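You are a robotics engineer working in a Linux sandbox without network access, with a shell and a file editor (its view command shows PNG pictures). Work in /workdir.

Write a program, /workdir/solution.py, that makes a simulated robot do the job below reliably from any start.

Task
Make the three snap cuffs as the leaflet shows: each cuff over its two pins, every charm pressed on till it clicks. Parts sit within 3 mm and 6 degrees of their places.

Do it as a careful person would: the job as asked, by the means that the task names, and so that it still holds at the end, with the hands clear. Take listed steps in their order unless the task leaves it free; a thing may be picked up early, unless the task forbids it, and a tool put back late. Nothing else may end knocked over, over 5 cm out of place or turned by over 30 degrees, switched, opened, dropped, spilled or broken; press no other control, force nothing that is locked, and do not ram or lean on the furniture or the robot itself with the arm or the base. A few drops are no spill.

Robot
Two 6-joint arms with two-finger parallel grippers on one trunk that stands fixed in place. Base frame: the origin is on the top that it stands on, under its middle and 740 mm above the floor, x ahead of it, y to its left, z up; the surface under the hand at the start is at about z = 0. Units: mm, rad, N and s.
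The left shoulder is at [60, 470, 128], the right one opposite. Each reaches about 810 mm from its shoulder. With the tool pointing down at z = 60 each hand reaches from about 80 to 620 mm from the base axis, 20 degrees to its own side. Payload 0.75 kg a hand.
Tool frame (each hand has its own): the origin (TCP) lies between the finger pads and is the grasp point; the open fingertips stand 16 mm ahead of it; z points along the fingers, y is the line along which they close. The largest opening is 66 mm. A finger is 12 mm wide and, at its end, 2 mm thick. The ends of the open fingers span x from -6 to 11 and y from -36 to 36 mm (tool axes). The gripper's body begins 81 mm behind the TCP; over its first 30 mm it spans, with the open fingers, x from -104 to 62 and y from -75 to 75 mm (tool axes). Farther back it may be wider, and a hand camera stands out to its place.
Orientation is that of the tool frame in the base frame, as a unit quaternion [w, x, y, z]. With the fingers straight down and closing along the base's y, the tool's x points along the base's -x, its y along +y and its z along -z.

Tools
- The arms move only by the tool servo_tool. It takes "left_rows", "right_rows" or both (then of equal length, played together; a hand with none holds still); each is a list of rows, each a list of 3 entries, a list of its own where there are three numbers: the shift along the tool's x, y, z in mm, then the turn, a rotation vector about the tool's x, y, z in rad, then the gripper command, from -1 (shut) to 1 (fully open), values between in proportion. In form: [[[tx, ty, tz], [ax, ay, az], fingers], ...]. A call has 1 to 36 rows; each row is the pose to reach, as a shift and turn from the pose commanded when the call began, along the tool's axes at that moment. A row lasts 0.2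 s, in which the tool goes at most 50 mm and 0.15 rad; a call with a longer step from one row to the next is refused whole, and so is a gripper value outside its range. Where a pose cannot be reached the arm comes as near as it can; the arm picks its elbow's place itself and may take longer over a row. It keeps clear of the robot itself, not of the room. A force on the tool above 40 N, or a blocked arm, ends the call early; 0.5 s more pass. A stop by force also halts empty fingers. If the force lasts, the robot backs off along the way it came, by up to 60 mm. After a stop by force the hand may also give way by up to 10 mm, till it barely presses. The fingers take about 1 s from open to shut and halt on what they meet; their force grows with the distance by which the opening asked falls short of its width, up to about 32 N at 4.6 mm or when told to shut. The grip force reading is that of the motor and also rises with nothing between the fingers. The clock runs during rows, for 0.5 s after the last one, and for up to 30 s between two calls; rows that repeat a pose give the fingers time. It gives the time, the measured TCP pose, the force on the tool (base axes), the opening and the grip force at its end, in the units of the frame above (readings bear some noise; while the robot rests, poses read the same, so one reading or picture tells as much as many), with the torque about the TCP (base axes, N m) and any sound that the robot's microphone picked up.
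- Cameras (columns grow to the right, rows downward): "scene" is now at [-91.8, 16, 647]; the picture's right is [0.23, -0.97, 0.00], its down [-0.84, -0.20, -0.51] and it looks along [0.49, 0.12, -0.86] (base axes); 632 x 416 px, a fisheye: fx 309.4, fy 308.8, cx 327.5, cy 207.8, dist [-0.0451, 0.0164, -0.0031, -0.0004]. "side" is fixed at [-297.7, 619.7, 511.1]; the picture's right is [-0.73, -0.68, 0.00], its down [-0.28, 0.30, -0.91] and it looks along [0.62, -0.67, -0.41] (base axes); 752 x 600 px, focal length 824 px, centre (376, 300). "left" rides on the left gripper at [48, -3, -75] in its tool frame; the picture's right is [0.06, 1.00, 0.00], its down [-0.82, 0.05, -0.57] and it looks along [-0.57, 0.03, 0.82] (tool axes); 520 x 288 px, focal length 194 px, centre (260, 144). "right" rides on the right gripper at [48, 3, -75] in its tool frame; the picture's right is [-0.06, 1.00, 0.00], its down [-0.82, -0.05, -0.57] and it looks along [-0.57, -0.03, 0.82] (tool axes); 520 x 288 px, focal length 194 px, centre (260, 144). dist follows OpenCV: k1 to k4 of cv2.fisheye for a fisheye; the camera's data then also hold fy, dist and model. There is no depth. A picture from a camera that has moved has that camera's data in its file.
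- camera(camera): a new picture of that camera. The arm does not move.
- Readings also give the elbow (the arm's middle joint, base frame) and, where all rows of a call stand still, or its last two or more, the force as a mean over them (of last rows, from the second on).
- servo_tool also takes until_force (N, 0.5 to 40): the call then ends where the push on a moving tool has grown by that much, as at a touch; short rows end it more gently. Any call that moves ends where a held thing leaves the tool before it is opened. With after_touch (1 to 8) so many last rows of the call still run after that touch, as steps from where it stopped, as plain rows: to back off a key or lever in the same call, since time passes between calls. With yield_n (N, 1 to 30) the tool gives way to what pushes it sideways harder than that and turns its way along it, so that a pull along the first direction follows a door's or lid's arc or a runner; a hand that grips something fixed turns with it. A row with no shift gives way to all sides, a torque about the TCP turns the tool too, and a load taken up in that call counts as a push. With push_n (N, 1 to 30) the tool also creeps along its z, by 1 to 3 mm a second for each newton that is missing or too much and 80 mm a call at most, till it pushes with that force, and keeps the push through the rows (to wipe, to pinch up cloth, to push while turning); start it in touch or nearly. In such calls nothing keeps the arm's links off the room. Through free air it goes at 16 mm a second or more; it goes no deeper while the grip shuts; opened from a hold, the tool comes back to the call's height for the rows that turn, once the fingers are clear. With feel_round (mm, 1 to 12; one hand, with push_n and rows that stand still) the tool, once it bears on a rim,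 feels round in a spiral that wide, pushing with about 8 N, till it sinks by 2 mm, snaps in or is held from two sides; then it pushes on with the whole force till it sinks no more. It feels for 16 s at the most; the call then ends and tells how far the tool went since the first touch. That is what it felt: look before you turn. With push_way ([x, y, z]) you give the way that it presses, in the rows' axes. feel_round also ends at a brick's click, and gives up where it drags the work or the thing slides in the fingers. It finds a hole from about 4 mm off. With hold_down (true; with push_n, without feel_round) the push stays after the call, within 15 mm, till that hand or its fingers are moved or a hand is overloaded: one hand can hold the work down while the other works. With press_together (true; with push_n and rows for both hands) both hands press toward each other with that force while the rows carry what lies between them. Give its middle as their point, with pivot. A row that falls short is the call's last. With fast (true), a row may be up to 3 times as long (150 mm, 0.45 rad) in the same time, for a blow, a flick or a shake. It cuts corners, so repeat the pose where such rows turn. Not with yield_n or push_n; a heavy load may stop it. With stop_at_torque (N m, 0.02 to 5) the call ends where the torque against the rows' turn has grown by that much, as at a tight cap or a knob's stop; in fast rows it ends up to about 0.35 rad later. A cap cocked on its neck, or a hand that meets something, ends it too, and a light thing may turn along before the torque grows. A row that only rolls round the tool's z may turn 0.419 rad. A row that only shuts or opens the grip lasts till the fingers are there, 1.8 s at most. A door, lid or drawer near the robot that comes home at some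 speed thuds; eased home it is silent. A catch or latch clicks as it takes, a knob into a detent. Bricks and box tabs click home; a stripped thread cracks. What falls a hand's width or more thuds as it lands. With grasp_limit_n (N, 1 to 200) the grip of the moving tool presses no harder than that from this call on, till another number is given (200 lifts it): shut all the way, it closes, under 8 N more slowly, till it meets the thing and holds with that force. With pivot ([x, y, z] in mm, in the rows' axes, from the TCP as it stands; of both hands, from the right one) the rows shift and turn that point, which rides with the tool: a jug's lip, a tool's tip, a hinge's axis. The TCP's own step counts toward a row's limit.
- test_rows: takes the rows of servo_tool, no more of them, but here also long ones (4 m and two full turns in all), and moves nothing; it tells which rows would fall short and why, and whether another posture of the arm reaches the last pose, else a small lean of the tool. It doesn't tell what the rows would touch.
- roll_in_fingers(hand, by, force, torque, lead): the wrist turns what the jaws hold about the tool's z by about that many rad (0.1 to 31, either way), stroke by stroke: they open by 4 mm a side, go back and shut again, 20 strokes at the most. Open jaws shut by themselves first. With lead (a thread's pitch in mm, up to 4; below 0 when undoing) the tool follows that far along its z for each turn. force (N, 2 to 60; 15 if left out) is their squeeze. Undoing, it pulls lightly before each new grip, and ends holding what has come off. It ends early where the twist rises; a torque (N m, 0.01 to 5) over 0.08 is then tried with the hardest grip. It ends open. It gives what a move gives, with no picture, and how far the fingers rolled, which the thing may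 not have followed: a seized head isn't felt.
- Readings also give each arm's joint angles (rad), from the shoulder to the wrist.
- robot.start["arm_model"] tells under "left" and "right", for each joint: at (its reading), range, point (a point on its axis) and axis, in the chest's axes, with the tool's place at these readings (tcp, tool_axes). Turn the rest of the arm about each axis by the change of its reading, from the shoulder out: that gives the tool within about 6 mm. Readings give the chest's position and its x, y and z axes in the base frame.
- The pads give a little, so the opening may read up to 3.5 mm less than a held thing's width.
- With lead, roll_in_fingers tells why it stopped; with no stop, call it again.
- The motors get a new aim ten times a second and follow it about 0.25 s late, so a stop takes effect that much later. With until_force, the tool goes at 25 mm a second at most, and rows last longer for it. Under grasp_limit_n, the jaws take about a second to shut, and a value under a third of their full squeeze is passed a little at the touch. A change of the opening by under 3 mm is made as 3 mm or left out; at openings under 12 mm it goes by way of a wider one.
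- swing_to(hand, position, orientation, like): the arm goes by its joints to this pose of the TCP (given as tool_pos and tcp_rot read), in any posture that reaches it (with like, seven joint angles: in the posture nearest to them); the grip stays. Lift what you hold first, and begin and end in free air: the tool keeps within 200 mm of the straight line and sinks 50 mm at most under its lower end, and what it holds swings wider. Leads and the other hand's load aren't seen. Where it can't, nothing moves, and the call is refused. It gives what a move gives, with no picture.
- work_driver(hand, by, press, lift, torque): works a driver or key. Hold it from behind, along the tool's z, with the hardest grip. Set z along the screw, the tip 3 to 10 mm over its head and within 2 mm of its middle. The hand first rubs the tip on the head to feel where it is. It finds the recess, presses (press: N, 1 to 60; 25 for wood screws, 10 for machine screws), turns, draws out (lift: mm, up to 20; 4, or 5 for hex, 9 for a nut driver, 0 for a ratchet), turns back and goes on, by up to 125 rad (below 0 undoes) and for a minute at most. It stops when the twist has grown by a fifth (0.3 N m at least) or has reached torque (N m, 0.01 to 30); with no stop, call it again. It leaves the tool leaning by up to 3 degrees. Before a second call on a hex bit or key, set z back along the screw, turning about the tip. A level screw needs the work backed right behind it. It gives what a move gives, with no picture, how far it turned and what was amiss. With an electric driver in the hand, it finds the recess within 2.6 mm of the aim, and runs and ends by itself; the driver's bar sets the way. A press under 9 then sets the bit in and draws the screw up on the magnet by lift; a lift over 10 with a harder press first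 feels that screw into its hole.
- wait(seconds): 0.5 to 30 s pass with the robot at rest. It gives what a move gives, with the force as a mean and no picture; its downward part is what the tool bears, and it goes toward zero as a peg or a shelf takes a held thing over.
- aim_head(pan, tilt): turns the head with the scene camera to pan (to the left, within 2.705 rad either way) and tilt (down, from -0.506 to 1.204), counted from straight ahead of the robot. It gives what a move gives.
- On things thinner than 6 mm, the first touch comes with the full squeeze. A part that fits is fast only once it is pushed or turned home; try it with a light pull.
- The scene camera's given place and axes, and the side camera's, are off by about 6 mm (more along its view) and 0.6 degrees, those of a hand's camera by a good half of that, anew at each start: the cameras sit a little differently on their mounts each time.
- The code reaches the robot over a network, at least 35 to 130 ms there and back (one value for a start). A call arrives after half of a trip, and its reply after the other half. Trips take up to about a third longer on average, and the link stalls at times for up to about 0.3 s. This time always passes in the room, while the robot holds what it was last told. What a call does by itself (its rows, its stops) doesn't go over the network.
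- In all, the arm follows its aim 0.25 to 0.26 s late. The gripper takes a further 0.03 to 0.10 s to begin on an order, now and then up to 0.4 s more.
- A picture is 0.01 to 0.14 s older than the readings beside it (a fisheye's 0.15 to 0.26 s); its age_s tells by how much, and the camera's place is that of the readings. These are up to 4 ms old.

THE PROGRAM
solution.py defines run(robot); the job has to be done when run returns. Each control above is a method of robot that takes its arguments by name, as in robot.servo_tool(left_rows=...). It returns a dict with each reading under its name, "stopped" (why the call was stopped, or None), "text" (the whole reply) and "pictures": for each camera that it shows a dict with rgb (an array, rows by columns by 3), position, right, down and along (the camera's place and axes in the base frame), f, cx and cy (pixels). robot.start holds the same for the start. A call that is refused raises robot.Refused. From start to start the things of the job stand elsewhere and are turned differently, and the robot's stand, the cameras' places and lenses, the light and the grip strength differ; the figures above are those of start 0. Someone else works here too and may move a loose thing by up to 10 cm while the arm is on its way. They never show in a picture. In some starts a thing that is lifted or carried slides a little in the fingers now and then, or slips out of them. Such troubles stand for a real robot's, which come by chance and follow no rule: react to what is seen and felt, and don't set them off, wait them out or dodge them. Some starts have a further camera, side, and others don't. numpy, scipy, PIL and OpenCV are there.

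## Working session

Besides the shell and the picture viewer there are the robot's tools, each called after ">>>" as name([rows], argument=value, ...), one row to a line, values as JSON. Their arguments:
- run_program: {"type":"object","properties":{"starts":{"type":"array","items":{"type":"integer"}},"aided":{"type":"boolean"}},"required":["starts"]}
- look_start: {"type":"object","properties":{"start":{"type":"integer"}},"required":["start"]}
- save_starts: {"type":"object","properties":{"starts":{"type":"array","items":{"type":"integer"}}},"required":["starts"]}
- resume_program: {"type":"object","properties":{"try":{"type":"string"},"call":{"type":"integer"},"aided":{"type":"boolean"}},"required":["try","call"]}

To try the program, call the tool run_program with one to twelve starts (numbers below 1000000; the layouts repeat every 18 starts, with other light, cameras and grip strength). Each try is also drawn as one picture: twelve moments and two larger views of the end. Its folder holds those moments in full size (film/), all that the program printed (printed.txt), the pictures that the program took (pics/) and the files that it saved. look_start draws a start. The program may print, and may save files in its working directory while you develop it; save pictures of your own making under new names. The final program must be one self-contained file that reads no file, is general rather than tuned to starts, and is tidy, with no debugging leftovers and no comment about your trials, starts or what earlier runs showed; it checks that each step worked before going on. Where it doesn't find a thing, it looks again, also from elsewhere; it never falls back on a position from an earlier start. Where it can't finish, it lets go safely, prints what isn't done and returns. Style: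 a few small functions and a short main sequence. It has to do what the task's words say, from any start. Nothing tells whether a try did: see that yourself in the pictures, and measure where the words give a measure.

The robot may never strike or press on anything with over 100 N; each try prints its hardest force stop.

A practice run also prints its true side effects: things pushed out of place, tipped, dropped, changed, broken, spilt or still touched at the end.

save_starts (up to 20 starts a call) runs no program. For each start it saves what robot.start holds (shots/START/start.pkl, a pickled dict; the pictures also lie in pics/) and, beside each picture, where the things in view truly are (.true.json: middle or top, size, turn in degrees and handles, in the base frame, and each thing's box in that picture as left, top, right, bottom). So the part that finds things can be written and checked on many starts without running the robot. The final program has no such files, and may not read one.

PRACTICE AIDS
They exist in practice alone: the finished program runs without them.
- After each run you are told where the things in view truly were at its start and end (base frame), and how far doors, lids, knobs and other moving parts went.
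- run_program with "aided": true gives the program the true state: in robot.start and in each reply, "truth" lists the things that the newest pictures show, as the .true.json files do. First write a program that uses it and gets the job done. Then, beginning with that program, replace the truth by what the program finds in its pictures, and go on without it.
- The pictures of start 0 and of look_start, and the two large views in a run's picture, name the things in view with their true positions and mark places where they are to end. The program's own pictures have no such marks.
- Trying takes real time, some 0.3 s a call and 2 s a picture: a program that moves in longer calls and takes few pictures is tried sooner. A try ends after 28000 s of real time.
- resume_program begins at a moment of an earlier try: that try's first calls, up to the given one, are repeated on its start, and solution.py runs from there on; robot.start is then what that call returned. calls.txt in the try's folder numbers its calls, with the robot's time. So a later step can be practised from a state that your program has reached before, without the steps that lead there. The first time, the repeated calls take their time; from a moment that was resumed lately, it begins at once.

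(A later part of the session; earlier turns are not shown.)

View /workdir/shots/0/pics/000_side.png

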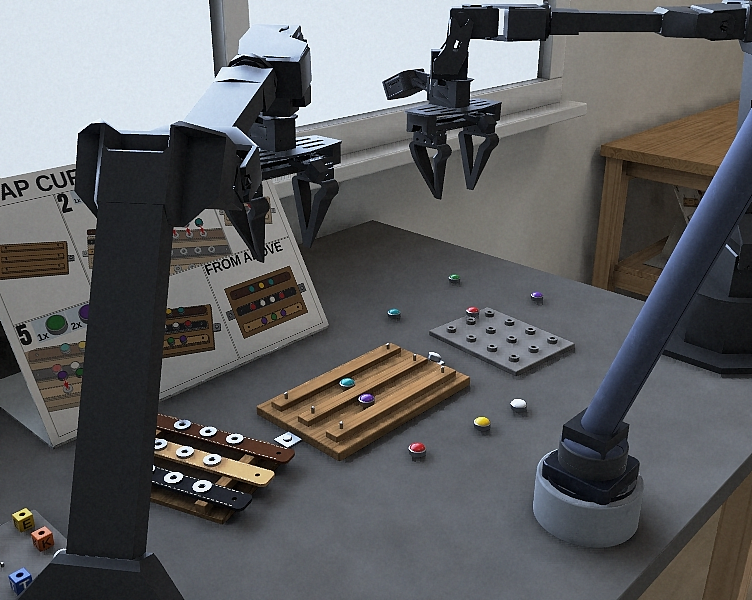

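```bash
cd /workdir; mkdir -p v; cat > mont.py <<'E'
import sys,cv2,numpy as np
def mont(files,cols,out,scale=1.0,crop=None,label=True):
    ims=[]
    for f in files:
        im=cv2.imread(f) if isinstance(f,str) else f
        if crop: im=im[crop[1]:crop[3],crop[0]:crop[2]]
        if scale!=1: im=cv2.resize(im,None,fx=scale,fy=scale,interpolation=cv2.INTER_CUBIC if scale>1 else cv2.INTER_AREA)
        im=im.copy()
        if label and isinstance(f,str): cv2.putText(im,f[-34:],(4,14),0,0.45,(0,255,255),1)
        ims.append(im)
    h=max(i.shape[0] for i in ims);w=max(i.shape[1] for i in ims)
    rows=(len(ims)+cols-1)//cols
    M=np.zeros((rows*h,cols*w,3),np.uint8)
    for k,i in enumerate(ims): M[k//cols*h:k//cols*h+i.shape[0],k%cols*w:k%cols*w+i.shape[1]]=i
    cv2.imwrite(out,M)
if __name__=='__main__':
    mont(sys.argv[4:],int(sys.argv[2]),sys.argv[1],float(sys.argv[3]))
E
python3 mont.py v/a.png 3 1 shots/{0,1,2,3,4,5,6,7,8}/pics/000_scene.png; python3 mont.py v/b.png 3 1 shots/{9,10,11,12,13,14,15,16,17}/pics/000_scene.png
python3 - <<'E'
import json,glob,pickle
for s in range(18):
    d=pickle.load(open(f'shots/{s}/start.pkl','rb'))
    th={}
    for f in glob.glob(f'shots/{s}/pics/*.true.json'):
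        for t in json.load(open(f))['things']:
            th[(t['name'],tuple(t['centre']))]=t
    print('---',s,list(d['pictures']),d['left_tool_pos'],d['right_tool_pos'],d['head pan, tilt'],d['pictures']['scene']['position'],d['chest position'])
    for k in sorted(th):
        t=th[k];print('   ',t['name'],t['centre'],t['size'],t['yaw'],t['tilt'])
E
```

```text
--- 0 ['scene', 'right', 'left', 'side'] [345.7, 76.2, 217.7] [353.5, -223.7, 219.6] [0.23, 1.04] [-91.8  16.  647. ] [-0.0, 0.1, 128.0]
    beige leather cuff [342.0, 225.0, 20.0] [204.0, 24.0, 7.0] 19.0 0
    black leather cuff [328.0, 265.0, 20.0] [204.0, 24.0, 7.0] 19.0 0
    brown leather cuff [356.0, 185.0, 20.0] [204.0, 24.0, 7.0] 19.0 0
    charm board [279.0, -251.0, 7.0] [124.0, 160.0, 14.0] -96.0 0
    cuff leaflet [576.0, 95.0, 133.0] [420.0, 193.0, 265.0] -89.0 0
    cuff rest [342.0, 225.0, 8.0] [120.0, 170.0, 16.0] -71.0 0
    green snap charm [458.0, -375.0, 7.0] [19.0, 19.0, 13.0] 90.0 0
    purple snap charm [281.0, 15.0, 19.0] [19.0, 19.0, 13.0] 57.0 0
    purple snap charm [321.0, -405.0, 7.0] [19.0, 19.0, 13.0] -180.0 0
    red snap charm [183.0, 37.0, 7.0] [19.0, 19.0, 13.0] -165.0 0
    red snap charm [348.0, -277.0, 15.0] [19.0, 19.0, 13.0] -75.0 0
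    teal snap charm [324.0, 4.0, 19.0] [19.0, 19.0, 13.0] 10.0 0
    teal snap charm [438.0, -206.0, 7.0] [19.0, 19.0, 13.0] -95.0 0
    white snap charm [157.0, -115.0, 7.0] [19.0, 19.0, 13.0] 87.0 0
    white snap charm [299.0, -130.0, 13.0] [19.0, 19.0, 13.0] -133.0 30
    yellow snap charm [164.0, -53.0, 7.0] [19.0, 19.0, 13.0] -123.0 0
--- 1 ['scene', 'right', 'left', 'side'] [281.6, 71.0, 272.7] [360.6, -212.8, 219.2] [0.358, 1.201] [-105.6   20.3  636.7] [-0.2, -0.1, 128.1]
    beige leather cuff [199.0, 212.0, 20.0] [204.0, 24.0, 7.0] -6.0 0
    black leather cuff [203.0, 254.0, 20.0] [204.0, 24.0, 7.0] -6.0 0
    brown leather cuff [194.0, 170.0, 20.0] [204.0, 24.0, 7.0] -6.0 0
    charm board [310.0, -245.0, 7.0] [124.0, 160.0, 14.0] -90.0 0
    cuff leaflet [607.0, -101.0, 133.0] [420.0, 193.0, 265.0] -101.0 0
    cuff rest [199.0, 212.0, 8.0] [120.0, 170.0, 16.0] -96.0 0
    green snap charm [356.0, -415.0, 7.0] [19.0, 19.0, 13.0] -27.0 0
    purple snap charm [285.0, -20.0, 19.0] [19.0, 19.0, 13.0] -175.0 0
    purple snap charm [433.0, -118.0, 7.0] [19.0, 19.0, 13.0] -71.0 0
    red snap charm [95.0, 23.0, 7.0] [19.0, 19.0, 13.0] -139.0 0
    red snap charm [155.0, -232.0, 7.0] [19.0, 19.0, 13.0] -25.0 0
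    teal snap charm [186.0, -5.0, 7.0] [19.0, 19.0, 13.0] -165.0 24
    teal snap charm [423.0, -219.0, 7.0] [19.0, 19.0, 13.0] 67.0 0
    white snap charm [160.0, 41.0, 7.0] [19.0, 19.0, 13.0] -36.0 0
    white snap charm [411.0, -56.0, 7.0] [19.0, 19.0, 13.0] 175.0 0
    yellow snap charm [148.0, -177.0, 7.0] [19.0, 19.0, 13.0] -133.0 0
--- 2 ['scene', 'right', 'left', 'side'] [349.0, 63.1, 238.1] [278.1, -219.4, 297.7] [-0.152, 1.082] [-93.7 -10.1 644.1] [-0.1, 0.1, 128.1]
    beige leather cuff [455.0, 237.0, 20.0] [204.0, 24.0, 7.0] 16.0 0
    black leather cuff [443.0, 278.0, 20.0] [204.0, 24.0, 7.0] 16.0 0
    brown leather cuff [466.0, 197.0, 20.0] [204.0, 24.0, 7.0] 16.0 0
    charm board [286.0, -264.0, 7.0] [124.0, 160.0, 14.0] -83.0 0
    cuff leaflet [586.0, -105.0, 133.0] [420.0, 193.0, 265.0] -95.0 0
    cuff rest [455.0, 237.0, 8.0] [120.0, 170.0, 16.0] -74.0 0
    green snap charm [254.0, -162.0, 7.0] [19.0, 19.0, 13.0] -17.0 0
    purple snap charm [398.0, 44.0, 7.0] [19.0, 19.0, 13.0] 74.0 0
    purple snap charm [429.0, -5.0, 7.0] [19.0, 19.0, 13.0] -95.0 0
    red snap charm [254.0, -281.0, 15.0] [19.0, 19.0, 13.0] -23.0 0
    red snap charm [404.0, -169.0, 7.0] [19.0, 19.0, 13.0] 82.0 0
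    teal snap charm [120.0, -271.0, 7.0] [19.0, 19.0, 13.0] 133.0 0
    teal snap charm [195.0, -112.0, 7.0] [19.0, 19.0, 13.0] -50.0 0
    white snap charm [131.0, -54.0, 7.0] [19.0, 19.0, 13.0] -30.0 0
    white snap charm [240.0, 57.0, 19.0] [19.0, 19.0, 13.0] 15.0 0
    yellow snap charm [430.0, -217.0, 7.0] [19.0, 19.0, 13.0] 179.0 0
--- 3 ['scene', 'right', 'left', 'side'] [347.5, 70.5, 239.7] [314.3, -164.2, 219.3] [-0.182, 0.909] [-82.7 -14.2 656.7] [-0.0, 0.1, 128.0]
    beige leather cuff [399.0, 239.0, 20.0] [204.0, 24.0, 7.0] -9.0 0
    black leather cuff [406.0, 280.0, 20.0] [204.0, 24.0, 7.0] -9.0 0
    brown leather cuff [393.0, 197.0, 20.0] [204.0, 24.0, 7.0] -9.0 0
    charm board [327.0, -291.0, 7.0] [124.0, 160.0, 14.0] -99.0 0
    cuff leaflet [615.0, -91.0, 133.0] [420.0, 193.0, 265.0] -94.0 0
    cuff rest [399.0, 239.0, 8.0] [120.0, 170.0, 16.0] -99.0 0
    green snap charm [387.0, -288.0, 15.0] [19.0, 19.0, 13.0] -128.0 29
    purple snap charm [213.0, -129.0, 7.0] [19.0, 19.0, 13.0] 84.0 0
    purple snap charm [467.0, -221.0, 7.0] [19.0, 19.0, 13.0] -122.0 0
    red snap charm [68.0, -162.0, 7.0] [19.0, 19.0, 13.0] -33.0 0
    red snap charm [201.0, 24.0, 7.0] [19.0, 19.0, 13.0] -82.0 0
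    teal snap charm [404.0, -363.0, 8.0] [19.0, 19.0, 13.0] 107.0 37
    teal snap charm [462.0, -96.0, 7.0] [19.0, 19.0, 13.0] -110.0 0
    white snap charm [186.0, -216.0, 7.0] [19.0, 19.0, 13.0] 124.0 0
    white snap charm [292.0, -321.0, 15.0] [19.0, 19.0, 13.0] -128.0 29
    yellow snap charm [409.0, -184.0, 7.0] [19.0, 19.0, 13.0] -25.0 0
--- 4 ['scene', 'right', 'left', 'side'] [337.2, 110.0, 218.8] [343.5, -239.4, 264.9] [-0.063, 1.201] [-102.1   -3.7  636.7] [-0.0, -0.1, 127.9]
    beige leather cuff [336.0, 212.0, 20.0] [204.0, 24.0, 7.0] -16.0 0
    black leather cuff [347.0, 252.0, 20.0] [204.0, 24.0, 7.0] -16.0 0
    brown leather cuff [324.0, 172.0, 20.0] [204.0, 24.0, 7.0] -16.0 0
    charm board [206.0, -221.0, 7.0] [124.0, 160.0, 14.0] -78.0 0
    cuff rest [336.0, 212.0, 8.0] [120.0, 170.0, 16.0] -106.0 0
    green snap charm [265.0, -146.0, 15.0] [19.0, 19.0, 13.0] 96.0 0
    orange letter bead [329.0, 388.0, 15.0] [14.0, 14.0, 14.0] -90.0 0
    purple snap charm [211.0, -15.0, 7.0] [19.0, 19.0, 13.0] 48.0 180
    purple snap charm [384.0, -366.0, 7.0] [19.0, 19.0, 13.0] -64.0 0
    red snap charm [195.0, 14.0, 7.0] [19.0, 19.0, 13.0] -177.0 0
    teal snap charm [328.0, -213.0, 7.0] [19.0, 19.0, 13.0] -71.0 0
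    teal snap charm [407.0, -18.0, 7.0] [19.0, 19.0, 13.0] -116.0 0
    white snap charm [68.0, -265.0, 7.0] [19.0, 19.0, 13.0] -63.0 0
    white snap charm [395.0, -201.0, 7.0] [19.0, 19.0, 13.0] 42.0 0
    yellow letter bead [367.0, 388.0, 15.0] [14.0, 14.0, 14.0] -90.0 0
    yellow snap charm [179.0, -102.0, 7.0] [19.0, 19.0, 13.0] -38.0 0
--- 5 ['scene', 'right', 'left', 'side'] [396.7, 470.9, 278.8] [292.9, -445.6, 283.9] [-0.099, 1.194] [-101.7   -5.8  637.1] [0.0, -0.1, 127.9]
    beige leather cuff [228.0, 163.0, 20.0] [204.0, 24.0, 7.0] 19.0 0
    black leather cuff [214.0, 203.0, 20.0] [204.0, 24.0, 7.0] 19.0 0
    black round bead [279.0, 452.0, 15.0] [17.0, 17.0, 14.0] 90.0 0
    black round bead [317.0, 452.0, 15.0] [17.0, 17.0, 14.0] 90.0 0
    brown leather cuff [241.0, 123.0, 20.0] [204.0, 24.0, 7.0] 19.0 0
    green snap charm [282.0, -146.0, 19.0] [19.0, 19.0, 13.0] 1.0 0
    pen leaflet [539.0, 600.0, 133.0] [420.0, 193.0, 265.0] -90.0 0
    purple snap charm [215.0, -472.0, 7.0] [19.0, 19.0, 13.0] 2.0 0
    purple snap charm [234.0, -426.0, 7.0] [19.0, 19.0, 13.0] -155.0 0
    red snap charm [95.0, -158.0, 7.0] [19.0, 19.0, 13.0] -46.0 0
    red snap charm [144.0, -87.0, 7.0] [19.0, 19.0, 13.0] 132.0 0
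    teal snap charm [232.0, -33.0, 19.0] [19.0, 19.0, 13.0] -32.0 0
    teal snap charm [301.0, -419.0, 7.0] [19.0, 19.0, 13.0] 37.0 0
    white snap charm [98.0, -78.0, 7.0] [19.0, 19.0, 13.0] 60.0 0
    white snap charm [388.0, 68.0, 7.0] [19.0, 19.0, 13.0] 15.0 0
    yellow snap charm [405.0, -97.0, 7.0] [19.0, 19.0, 13.0] -145.0 0
--- 6 ['scene', 'right', 'left', 'side'] [290.0, 13.8, 217.0] [333.7, -365.6, 317.1] [-0.164, 0.686] [-71.1 -14.7 675.6] [-0.2, -0.1, 128.1]
    beige leather cuff [393.0, 248.0, 20.0] [204.0, 24.0, 7.0] 7.0 0
    black leather cuff [388.0, 289.0, 20.0] [204.0, 24.0, 7.0] 7.0 0
    brown leather cuff [398.0, 206.0, 20.0] [204.0, 24.0, 7.0] 7.0 0
    charm board [334.0, -254.0, 7.0] [124.0, 160.0, 14.0] -84.0 0
    cuff leaflet [624.0, -31.0, 133.0] [420.0, 193.0, 265.0] -92.0 0
    cuff rest [393.0, 248.0, 8.0] [120.0, 170.0, 16.0] -83.0 0
    green snap charm [466.0, -176.0, 7.0] [19.0, 19.0, 13.0] 112.0 0
    purple snap charm [171.0, -353.0, 7.0] [19.0, 19.0, 13.0] -43.0 0
    purple snap charm [197.0, -172.0, 7.0] [19.0, 19.0, 13.0] -153.0 0
    red snap charm [135.0, -242.0, 7.0] [19.0, 19.0, 13.0] 6.0 0
    red snap charm [475.0, -273.0, 7.0] [19.0, 19.0, 13.0] 138.0 0
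    teal snap charm [426.0, -301.0, 8.0] [19.0, 19.0, 13.0] -44.0 34
    teal snap charm [480.0, -131.0, 7.0] [19.0, 19.0, 13.0] 110.0 0
    white snap charm [188.0, 118.0, 7.0] [19.0, 19.0, 13.0] 0.0 0
    white snap charm [434.0, -25.0, 7.0] [19.0, 19.0, 13.0] 113.0 0
    yellow snap charm [132.0, -70.0, 7.0] [19.0, 19.0, 13.0] -62.0 0
--- 7 ['scene', 'right', 'left', 'side'] [352.6, 28.8, 216.6] [346.1, -234.9, 253.3] [0.237, 1.201] [-103.6   13.7  636.7] [-0.0, -0.0, 127.9]
    beige leather cuff [311.0, 220.0, 20.0] [204.0, 24.0, 7.0] -20.0 0
    black leather cuff [325.0, 260.0, 20.0] [204.0, 24.0, 7.0] -20.0 0
    brown leather cuff [297.0, 181.0, 20.0] [204.0, 24.0, 7.0] -20.0 0
    charm board [328.0, -250.0, 7.0] [124.0, 160.0, 14.0] -86.0 0
    cuff leaflet [625.0, 10.0, 133.0] [420.0, 193.0, 265.0] -80.0 0
    cuff rest [311.0, 220.0, 8.0] [120.0, 170.0, 16.0] -110.0 0
    green snap charm [429.0, -196.0, 7.0] [19.0, 19.0, 13.0] -11.0 180
    purple snap charm [416.0, 76.0, 7.0] [19.0, 19.0, 13.0] 118.0 0
    purple snap charm [460.0, 10.0, 7.0] [19.0, 19.0, 13.0] -74.0 0
    red snap charm [67.0, -132.0, 7.0] [19.0, 19.0, 13.0] 48.0 0
    red snap charm [325.0, -138.0, 7.0] [19.0, 19.0, 13.0] 134.0 23
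    teal snap charm [103.0, 24.0, 7.0] [19.0, 19.0, 13.0] 53.0 0
    teal snap charm [323.0, -370.0, 7.0] [19.0, 19.0, 13.0] -2.0 0
    white snap charm [179.0, -78.0, 7.0] [19.0, 19.0, 13.0] -70.0 0
    white snap charm [437.0, -116.0, 7.0] [19.0, 19.0, 13.0] -18.0 0
    yellow snap charm [490.0, -306.0, 7.0] [19.0, 19.0, 13.0] 83.0 0
--- 8 ['scene', 'right', 'left', 'side'] [395.7, 469.7, 204.4] [306.7, -402.4, 320.3] [0.134, 0.848] [-78.6  10.9 661.6] [-0.0, -0.1, 127.9]
    beige leather cuff [239.0, 244.0, 20.0] [204.0, 24.0, 7.0] -9.0 0
    black leather cuff [246.0, 286.0, 20.0] [204.0, 24.0, 7.0] -9.0 0
    black round bead [367.0, 502.0, 15.0] [17.0, 17.0, 14.0] 90.0 0
    brown leather cuff [232.0, 203.0, 20.0] [204.0, 24.0, 7.0] -9.0 0
    green snap charm [324.0, -91.0, 19.0] [19.0, 19.0, 13.0] -151.0 0
    pink letter bead [367.0, 426.0, 15.0] [14.0, 14.0, 14.0] -90.0 0
    purple snap charm [188.0, -67.0, 7.0] [19.0, 19.0, 13.0] -70.0 0
    purple snap charm [361.0, -274.0, 15.0] [19.0, 19.0, 13.0] 130.0 0
    red snap charm [60.0, -149.0, 7.0] [19.0, 19.0, 13.0] 145.0 0
    red snap charm [74.0, -298.0, 7.0] [19.0, 19.0, 13.0] -12.0 0
    teal snap charm [312.0, -338.0, 7.0] [19.0, 19.0, 13.0] 169.0 0
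    teal snap charm [449.0, -110.0, 7.0] [19.0, 19.0, 13.0] 180.0 0
    white round bead [329.0, 464.0, 15.0] [17.0, 17.0, 14.0] 90.0 0
    white snap charm [158.0, 37.0, 7.0] [19.0, 19.0, 13.0] 144.0 0
    white snap charm [405.0, -134.0, 7.0] [19.0, 19.0, 13.0] -60.0 0
    yellow snap charm [482.0, -368.0, 7.0] [19.0, 19.0, 13.0] -82.0 0
--- 9 ['scene', 'right', 'left', 'side'] [343.9, 85.6, 217.5] [305.7, -180.5, 291.7] [0.354, 1.201] [-105.6   20.1  636.7] [0.1, 0.0, 128.1]
    beige leather cuff [296.0, 238.0, 20.0] [204.0, 24.0, 7.0] -5.0 0
    black leather cuff [299.0, 280.0, 20.0] [204.0, 24.0, 7.0] -5.0 0
    brown leather cuff [292.0, 197.0, 20.0] [204.0, 24.0, 7.0] -5.0 0
    charm board [310.0, -245.0, 7.0] [124.0, 160.0, 14.0] -90.0 0
    cuff leaflet [588.0, 112.0, 133.0] [420.0, 193.0, 265.0] -80.0 0
    cuff rest [296.0, 238.0, 8.0] [120.0, 170.0, 16.0] -95.0 0
    green snap charm [160.0, -307.0, 7.0] [19.0, 19.0, 13.0] 132.0 0
    purple snap charm [173.0, -358.0, 7.0] [19.0, 19.0, 13.0] 168.0 0
    purple snap charm [424.0, -261.0, 7.0] [19.0, 19.0, 13.0] 38.0 0
    red snap charm [288.0, -156.0, 7.0] [19.0, 19.0, 13.0] 77.0 180
    red snap charm [370.0, 14.0, 19.0] [19.0, 19.0, 13.0] 138.0 0
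    teal snap charm [425.0, -6.0, 7.0] [19.0, 19.0, 13.0] -48.0 0
    teal snap charm [498.0, -161.0, 7.0] [19.0, 19.0, 13.0] 83.0 0
    white snap charm [216.0, 66.0, 7.0] [19.0, 19.0, 13.0] -157.0 0
    white snap charm [401.0, -111.0, 7.0] [19.0, 19.0, 13.0] -19.0 180
    yellow snap charm [158.0, -124.0, 7.0] [19.0, 19.0, 13.0] 122.0 0
--- 10 ['scene', 'right', 'left', 'side'] [343.4, 86.4, 217.9] [344.9, -236.3, 242.6] [0.232, 0.812] [-78.2  19.3 664.7] [-0.1, 0.3, 128.0]
    beige leather cuff [370.0, 241.0, 20.0] [204.0, 24.0, 7.0] -12.0 0
    black leather cuff [379.0, 282.0, 20.0] [204.0, 24.0, 7.0] -12.0 0
    brown leather cuff [361.0, 200.0, 20.0] [204.0, 24.0, 7.0] -12.0 0
    charm board [306.0, -231.0, 7.0] [124.0, 160.0, 14.0] -94.0 0
    cuff leaflet [614.0, -56.0, 133.0] [420.0, 193.0, 265.0] -80.0 0
    cuff rest [370.0, 241.0, 8.0] [120.0, 170.0, 16.0] -102.0 0
    green snap charm [425.0, -22.0, 7.0] [19.0, 19.0, 13.0] -50.0 0
    purple snap charm [141.0, -140.0, 7.0] [19.0, 19.0, 13.0] 135.0 0
    purple snap charm [453.0, -287.0, 7.0] [19.0, 19.0, 13.0] 70.0 0
    red snap charm [209.0, 75.0, 7.0] [19.0, 19.0, 13.0] -15.0 180
    red snap charm [319.0, -182.0, 15.0] [19.0, 19.0, 13.0] 121.0 27
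    teal snap charm [369.0, -381.0, 7.0] [19.0, 19.0, 13.0] -169.0 0
    teal snap charm [435.0, -186.0, 7.0] [19.0, 19.0, 13.0] -118.0 0
    white snap charm [153.0, -94.0, 7.0] [19.0, 19.0, 13.0] 144.0 0
    white snap charm [420.0, -226.0, 7.0] [19.0, 19.0, 13.0] 9.0 0
    yellow snap charm [120.0, -216.0, 7.0] [19.0, 19.0, 13.0] 38.0 0
--- 11 ['scene', 'right', 'left', 'side'] [396.2, 470.5, 246.7] [343.4, -292.8, 250.7] [0.04, 0.998] [-87.    2.9 650. ] [-0.1, 0.1, 128.1]
    beige leather cuff [302.0, 248.0, 20.0] [204.0, 24.0, 7.0] 10.0 0
    black leather cuff [295.0, 289.0, 20.0] [204.0, 24.0, 7.0] 10.0 0
    black round bead [367.0, 502.0, 15.0] [17.0, 17.0, 14.0] 90.0 0
    brown leather cuff [310.0, 207.0, 20.0] [204.0, 24.0, 7.0] 10.0 0
    green snap charm [182.0, -177.0, 7.0] [19.0, 19.0, 13.0] 44.0 0
    pink letter bead [367.0, 426.0, 15.0] [14.0, 14.0, 14.0] -90.0 0
    purple snap charm [154.0, -309.0, 7.0] [19.0, 19.0, 13.0] -56.0 0
    purple snap charm [275.0, -249.0, 15.0] [19.0, 19.0, 13.0] -81.0 0
    red snap charm [118.0, -146.0, 7.0] [19.0, 19.0, 13.0] 173.0 0
    red snap charm [330.0, -29.0, 19.0] [19.0, 19.0, 13.0] 137.0 0
    teal snap charm [354.0, -331.0, 7.0] [19.0, 19.0, 13.0] 133.0 0
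    teal snap charm [408.0, -105.0, 7.0] [19.0, 19.0, 13.0] -104.0 0
    white round bead [329.0, 464.0, 15.0] [17.0, 17.0, 14.0] 90.0 0
    white snap charm [147.0, -94.0, 7.0] [19.0, 19.0, 13.0] -24.0 0
    white snap charm [414.0, 29.0, 7.0] [19.0, 19.0, 13.0] -143.0 0
    yellow snap charm [214.0, -88.0, 7.0] [19.0, 19.0, 13.0] -137.0 0
--- 12 ['scene', 'right', 'left', 'side'] [347.7, 68.6, 217.2] [356.8, -218.0, 220.1] [-0.101, 1.063] [-91.8  -6.9 645.5] [-0.1, 0.0, 127.9]
    beige leather cuff [257.0, 226.0, 20.0] [204.0, 24.0, 7.0] -20.0 0
    black leather cuff [272.0, 266.0, 20.0] [204.0, 24.0, 7.0] -20.0 0
    brown leather cuff [243.0, 187.0, 20.0] [204.0, 24.0, 7.0] -20.0 0
    charm board [370.0, -261.0, 7.0] [124.0, 160.0, 14.0] -98.0 0
    cuff leaflet [616.0, -120.0, 133.0] [420.0, 193.0, 265.0] -86.0 0
    cuff rest [257.0, 226.0, 8.0] [120.0, 170.0, 16.0] -110.0 0
    green snap charm [124.0, -54.0, 7.0] [19.0, 19.0, 13.0] 145.0 0
    purple snap charm [437.0, -157.0, 7.0] [19.0, 19.0, 13.0] 133.0 0
    purple snap charm [476.0, -275.0, 7.0] [19.0, 19.0, 13.0] -82.0 180
    red snap charm [441.0, -84.0, 7.0] [19.0, 19.0, 13.0] 133.0 0
    red snap charm [442.0, 33.0, 7.0] [19.0, 19.0, 13.0] 1.0 0
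    teal snap charm [193.0, -320.0, 7.0] [19.0, 19.0, 13.0] -168.0 0
    teal snap charm [351.0, -233.0, 15.0] [19.0, 19.0, 13.0] 7.0 24
    white snap charm [147.0, -136.0, 7.0] [19.0, 19.0, 13.0] 39.0 0
    white snap charm [238.0, -95.0, 19.0] [19.0, 19.0, 13.0] 118.0 0
    yellow snap charm [254.0, -255.0, 7.0] [19.0, 19.0, 13.0] 80.0 0
--- 13 ['scene', 'right', 'left', 'side'] [357.8, 217.7, 219.3] [327.3, -134.6, 218.8] [-0.374, 0.86] [-84.1 -29.7 660.6] [-0.1, 0.1, 127.9]
    beige leather cuff [298.0, 264.0, 20.0] [204.0, 24.0, 7.0] 13.0 0
    black leather cuff [289.0, 305.0, 20.0] [204.0, 24.0, 7.0] 13.0 0
    brown leather cuff [308.0, 223.0, 20.0] [204.0, 24.0, 7.0] 13.0 0
    charm board [310.0, -245.0, 7.0] [124.0, 160.0, 14.0] -90.0 0
    cuff rest [298.0, 264.0, 8.0] [120.0, 170.0, 16.0] -77.0 0
    green snap charm [332.0, 23.0, 19.0] [19.0, 19.0, 13.0] -103.0 0
    purple snap charm [108.0, -199.0, 7.0] [19.0, 19.0, 13.0] 74.0 0
    purple snap charm [432.0, 26.0, 7.0] [19.0, 19.0, 13.0] 96.0 0
    red snap charm [429.0, 120.0, 7.0] [19.0, 19.0, 13.0] -15.0 0
    red snap charm [510.0, -236.0, 7.0] [19.0, 19.0, 13.0] -4.0 0
    teal snap charm [212.0, 3.0, 7.0] [19.0, 19.0, 13.0] 173.0 0
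    teal snap charm [313.0, -236.0, 15.0] [19.0, 19.0, 13.0] -59.0 0
    white snap charm [459.0, -203.0, 7.0] [19.0, 19.0, 13.0] 125.0 0
    white snap charm [475.0, -320.0, 7.0] [19.0, 19.0, 13.0] -105.0 0
    yellow letter bead [367.0, 388.0, 15.0] [14.0, 14.0, 14.0] -90.0 0
    yellow snap charm [92.0, -245.0, 7.0] [19.0, 19.0, 13.0] -117.0 0
--- 14 ['scene', 'right', 'left', 'side'] [395.5, 469.9, 247.9] [258.3, -365.4, 252.1] [-0.119, 1.171] [-100.1   -7.2  638.4] [-0.1, -0.0, 127.9]
    beige leather cuff [236.0, 233.0, 20.0] [204.0, 24.0, 7.0] -10.0 0
    black leather cuff [243.0, 275.0, 20.0] [204.0, 24.0, 7.0] -10.0 0
    black round bead [367.0, 502.0, 15.0] [17.0, 17.0, 14.0] 90.0 0
    brown leather cuff [228.0, 192.0, 20.0] [204.0, 24.0, 7.0] -10.0 0
    green snap charm [148.0, -305.0, 7.0] [19.0, 19.0, 13.0] 109.0 0
    pink letter bead [367.0, 426.0, 15.0] [14.0, 14.0, 14.0] -90.0 0
    purple snap charm [326.0, -389.0, 7.0] [19.0, 19.0, 13.0] 92.0 0
    purple snap charm [481.0, -254.0, 7.0] [19.0, 19.0, 13.0] 10.0 0
    red snap charm [177.0, -125.0, 7.0] [19.0, 19.0, 13.0] 101.0 0
    red snap charm [255.0, -236.0, 15.0] [19.0, 19.0, 13.0] -165.0 0
    teal snap charm [397.0, -129.0, 7.0] [19.0, 19.0, 13.0] 69.0 0
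    teal snap charm [431.0, -355.0, 7.0] [19.0, 19.0, 13.0] 50.0 0
    white round bead [329.0, 464.0, 15.0] [17.0, 17.0, 14.0] 90.0 0
    white snap charm [308.0, -225.0, 18.0] [19.0, 19.0, 13.0] 38.0 0
    white snap charm [469.0, -209.0, 7.0] [19.0, 19.0, 13.0] -106.0 0
    yellow snap charm [178.0, -234.0, 7.0] [19.0, 19.0, 13.0] -46.0 0
--- 15 ['scene', 'right', 'left', 'side'] [346.7, 74.5, 218.4] [415.6, -338.3, 219.9] [-0.429, 1.201] [-107.2  -24.2  636.7] [0.1, -0.1, 128.0]
    beige leather cuff [223.0, 263.0, 20.0] [204.0, 24.0, 7.0] -22.0 0
    black leather cuff [238.0, 302.0, 20.0] [204.0, 24.0, 7.0] -22.0 0
    brown leather cuff [207.0, 224.0, 20.0] [204.0, 24.0, 7.0] -22.0 0
    charm board [332.0, -233.0, 7.0] [124.0, 160.0, 14.0] -102.0 0
    cuff leaflet [620.0, -114.0, 133.0] [420.0, 193.0, 265.0] -97.0 0
    cuff rest [223.0, 263.0, 8.0] [120.0, 170.0, 16.0] -112.0 0
    green snap charm [304.0, -251.0, 15.0] [19.0, 19.0, 13.0] 35.0 23
    purple snap charm [167.0, -33.0, 7.0] [19.0, 19.0, 13.0] 158.0 0
    purple snap charm [214.0, -89.0, 7.0] [19.0, 19.0, 13.0] 1.0 0
    red snap charm [109.0, -123.0, 7.0] [19.0, 19.0, 13.0] -168.0 0
    red snap charm [439.0, 19.0, 7.0] [19.0, 19.0, 13.0] 46.0 0
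    teal snap charm [376.0, -380.0, 7.0] [19.0, 19.0, 13.0] 21.0 0
    teal snap charm [428.0, -351.0, 7.0] [19.0, 19.0, 13.0] -85.0 0
    white snap charm [92.0, -268.0, 7.0] [19.0, 19.0, 13.0] -19.0 0
    white snap charm [440.0, -84.0, 7.0] [19.0, 19.0, 13.0] -82.0 0
    yellow snap charm [349.0, -224.0, 15.0] [19.0, 19.0, 13.0] -154.0 27
--- 16 ['scene', 'right', 'left', 'side'] [289.5, -7.1, 217.2] [319.6, -415.8, 336.6] [-0.569, 0.707] [-84.9 -48.1 673.8] [0.1, -0.0, 128.0]
    beige leather cuff [277.0, 177.0, 20.0] [204.0, 24.0, 7.0] -4.0 0
    black leather cuff [280.0, 219.0, 20.0] [204.0, 24.0, 7.0] -4.0 0
    brown leather cuff [274.0, 135.0, 20.0] [204.0, 24.0, 7.0] -4.0 0
    charm board [260.0, -295.0, 7.0] [124.0, 160.0, 14.0] -90.0 0
    cuff leaflet [570.0, 37.0, 133.0] [420.0, 193.0, 265.0] -77.0 0
    cuff rest [277.0, 177.0, 8.0] [120.0, 170.0, 16.0] -94.0 0
    green snap charm [391.0, -191.0, 7.0] [19.0, 19.0, 13.0] -45.0 0
    purple snap charm [67.0, -329.0, 7.0] [19.0, 19.0, 13.0] -150.0 0
    purple snap charm [332.0, -380.0, 7.0] [19.0, 19.0, 13.0] -140.0 180
    red snap charm [337.0, -140.0, 7.0] [19.0, 19.0, 13.0] -33.0 0
    red snap charm [531.0, -260.0, 7.0] [19.0, 19.0, 13.0] 68.0 0
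    teal snap charm [135.0, -88.0, 7.0] [19.0, 19.0, 13.0] 99.0 0
    teal snap charm [305.0, -404.0, 7.0] [19.0, 19.0, 13.0] 52.0 0
    white snap charm [123.0, -273.0, 7.0] [19.0, 19.0, 13.0] 65.0 0
    white snap charm [400.0, -75.0, 7.0] [19.0, 19.0, 13.0] -124.0 0
    yellow snap charm [330.0, -183.0, 7.0] [19.0, 19.0, 13.0] 7.0 0
--- 17 ['scene', 'right', 'left', 'side'] [352.0, 41.0, 217.6] [274.8, -223.3, 304.4] [-0.463, 0.801] [-84.2 -37.8 665.7] [0.0, -0.3, 128.0]
    beige leather cuff [234.0, 231.0, 20.0] [204.0, 24.0, 7.0] -11.0 0
    black leather cuff [242.0, 272.0, 20.0] [204.0, 24.0, 7.0] -11.0 0
    brown leather cuff [226.0, 190.0, 20.0] [204.0, 24.0, 7.0] -11.0 0
    charm board [345.0, -289.0, 7.0] [124.0, 160.0, 14.0] -80.0 0
    cuff leaflet [633.0, 30.0, 133.0] [420.0, 193.0, 265.0] -94.0 0
    cuff rest [234.0, 231.0, 8.0] [120.0, 170.0, 16.0] -101.0 0
    green snap charm [418.0, -146.0, 7.0] [19.0, 19.0, 13.0] 7.0 0
    purple snap charm [142.0, -346.0, 7.0] [19.0, 19.0, 13.0] -18.0 0
    purple snap charm [174.0, -234.0, 7.0] [19.0, 19.0, 13.0] -150.0 0
    red snap charm [200.0, -10.0, 7.0] [19.0, 19.0, 13.0] -83.0 0
    red snap charm [321.0, -352.0, 15.0] [19.0, 19.0, 13.0] -13.0 0
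    teal snap charm [185.0, -193.0, 7.0] [19.0, 19.0, 13.0] 175.0 0
    teal snap charm [407.0, 20.0, 7.0] [19.0, 19.0, 13.0] 112.0 0
    white snap charm [81.0, -93.0, 7.0] [19.0, 19.0, 13.0] -168.0 0
    white snap charm [214.0, -120.0, 7.0] [19.0, 19.0, 13.0] -69.0 0
    yellow snap charm [212.0, 64.0, 7.0] [19.0, 19.0, 13.0] 15.0 180
```

View /workdir/v/a.png

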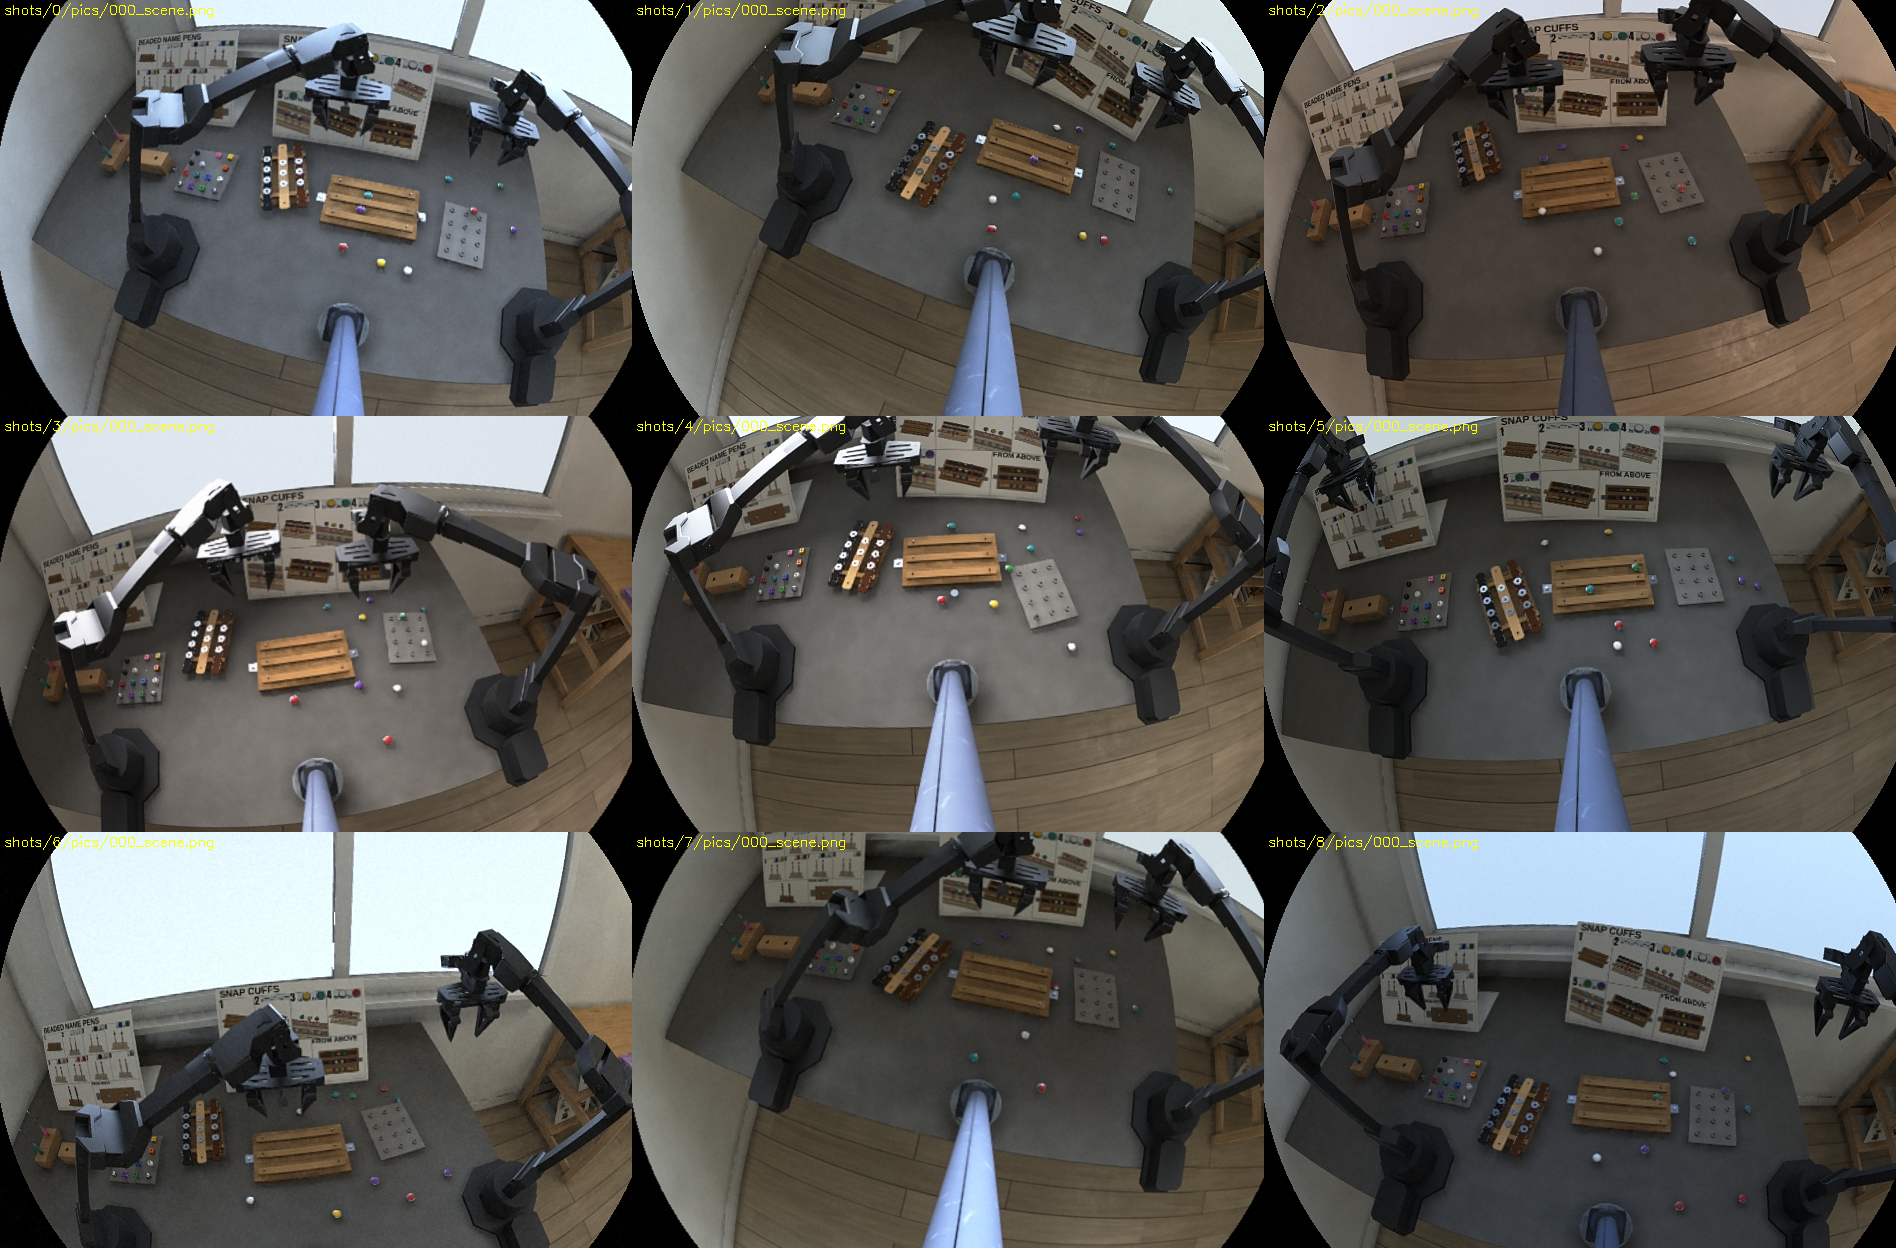

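View /workdir/v/b.png

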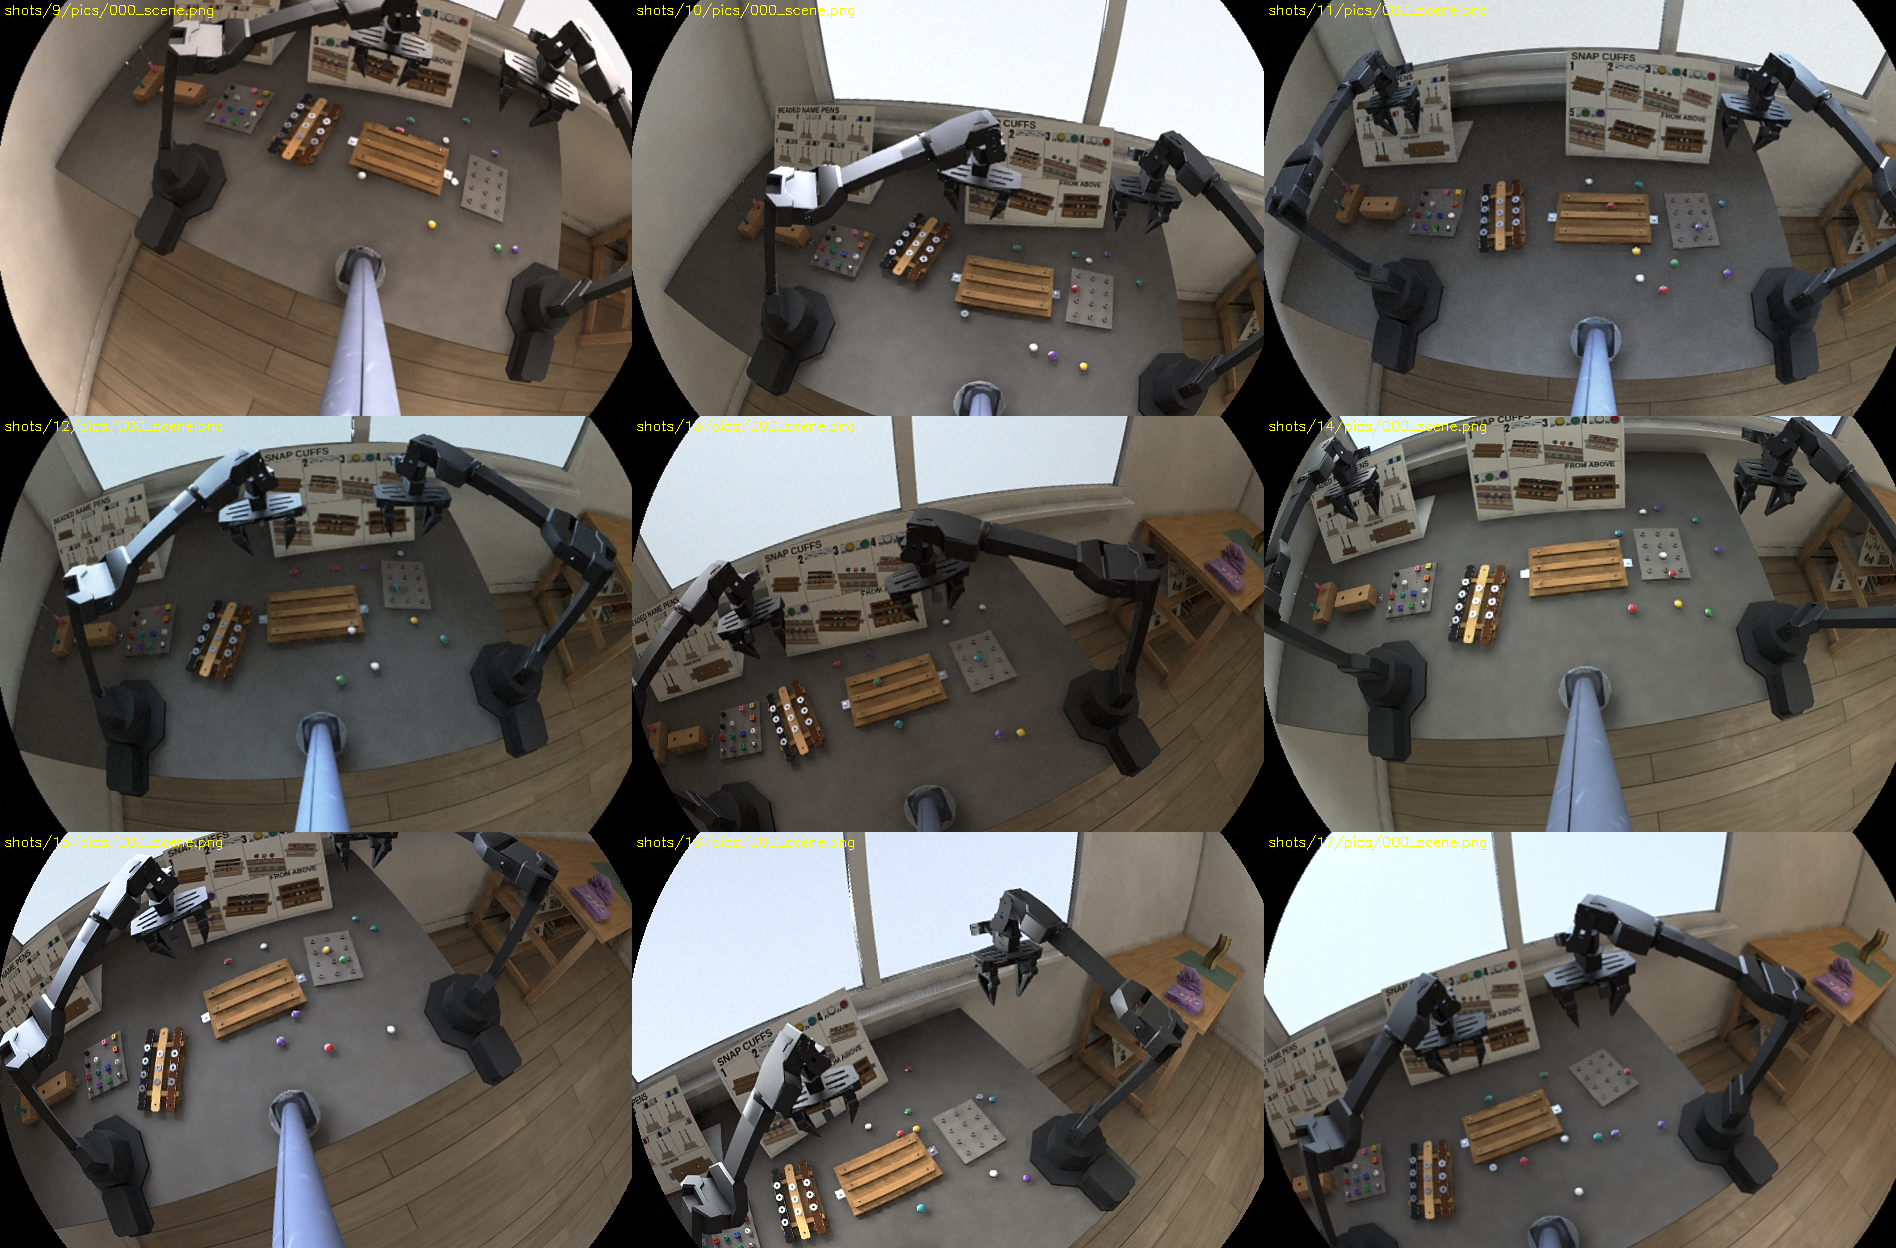

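```bash
cd /workdir; cat > lib0.py <<'E'
import numpy as np, cv2, pickle, time
from scipy.spatial.transform import Rotation as Rot
np.set_printoptions(precision=2, suppress=True, linewidth=200)
DOWN=np.array([[-1.,0,0],[0,1,0],[0,0,-1]])
def rz(a): return Rot.from_rotvec([0,0,a]).as_matrix()
def ry(a): return Rot.from_rotvec([0,a,0]).as_matrix()
def rx(a): return Rot.from_rotvec([a,0,0]).as_matrix()
def qm(q): return Rot.from_quat([q[1],q[2],q[3],q[0]]).as_matrix()
def rv(R): return Rot.from_matrix(R).as_rotvec()
class Arm:
    def __init__(s,robot,side):
        s.robot=robot;s.side=side;s.r=robot.start
        s.cp,s.cR=s.pose();s.g=1.0
    def pose(s): return np.array(s.r[s.side+'_tool_pos']),qm(s.r[s.side+'_tcp_rot'])
    def go(s,p=None,R=None,g=None,step=35,hold=1,**k):
        p=s.cp if p is None else np.array(p,float);R=s.cR if R is None else R
        if g is not None:s.g=g
        d=s.cR.T@(p-s.cp);w=rv(s.cR.T@R)
        n=int(max(1,np.ceil(np.linalg.norm(d)/step),np.ceil(np.linalg.norm(w)/0.13)))
        rows=[[list(d*min(i+1,n)/n),list(w*min(i+1,n)/n),s.g] for i in range(n+hold)]
        t=time.time()
        s.r=s.robot.servo_tool(**{s.side+'_rows':rows},**k)
        s.cp,s.cR=p,R
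        mp,mR=s.pose()
        print(s.side,'go',p,'err',mp-p,np.degrees(rv(mR@R.T)),'F',s.r[s.side+'_force'],'w',s.r[s.side+'_width'],s.r['stopped'],list(s.r.get('pictures',{})),'t',s.r['clock'],round(time.time()-t,1))
        return s.r
N=[0]
def snap(robot,cam,name):
    r=robot.camera(camera=cam)
    pickle.dump(r,open(f'{name}.pkl','wb'))
    cv2.imwrite(f'{name}.png',r['pictures'][cam]['rgb'][...,::-1])
    return r
E
cat lib0.py > solution.py; cat >> solution.py <<'E'
def run(robot):
    L=Arm(robot,'left');R=Arm(robot,'right')
    T={t['name']:t for t in robot.start['truth']}
    print([ (t['name'],t['centre']) for t in robot.start['truth']])
    r=L.go([300,400,250],DOWN);print(r['text']);print(r.keys())
    R.go([300,-400,250],DOWN)
    robot.aim_head(pan=0,tilt=0.8);snap(robot,'scene','s0')
    robot.aim_head(pan=0,tilt=1.1);snap(robot,'scene','s1')
    lf=T['cuff leaflet'];c=np.array(lf['centre']);a=np.radians(lf['yaw']+90)
    A=L if c[1]>0 else R
    k=0
    for dz in (230,130):
        for dy in (130,0,-130):
            p=c*[1,1,0]+rz(a)@[-95+(dz-130)*0.5,dy,dz]
            A.go(p,rz(a)@ry(-0.3)@DOWN);snap(robot,A.side,f'leaf{k}');k+=1
    A.go([300,400 if A is L else -400,250],DOWN)
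    c=np.array(T['beige leather cuff']['centre'])
    L.go(c+[0,0,100],ry(0.5)@DOWN);snap(robot,'left','cuff0')
    L.go(c+[0,0,50],ry(0.0)@DOWN);snap(robot,'left','cuff1')
    L.go(c+[0,0,150])
    L.go([300,0,130],ry(0.5)@DOWN);snap(robot,'left','jig0')
    L.go([300,50,60],ry(0.0)@DOWN);snap(robot,'left','jig1')
    L.go([300,400,250],DOWN)
E
```

```text
(no output)
```

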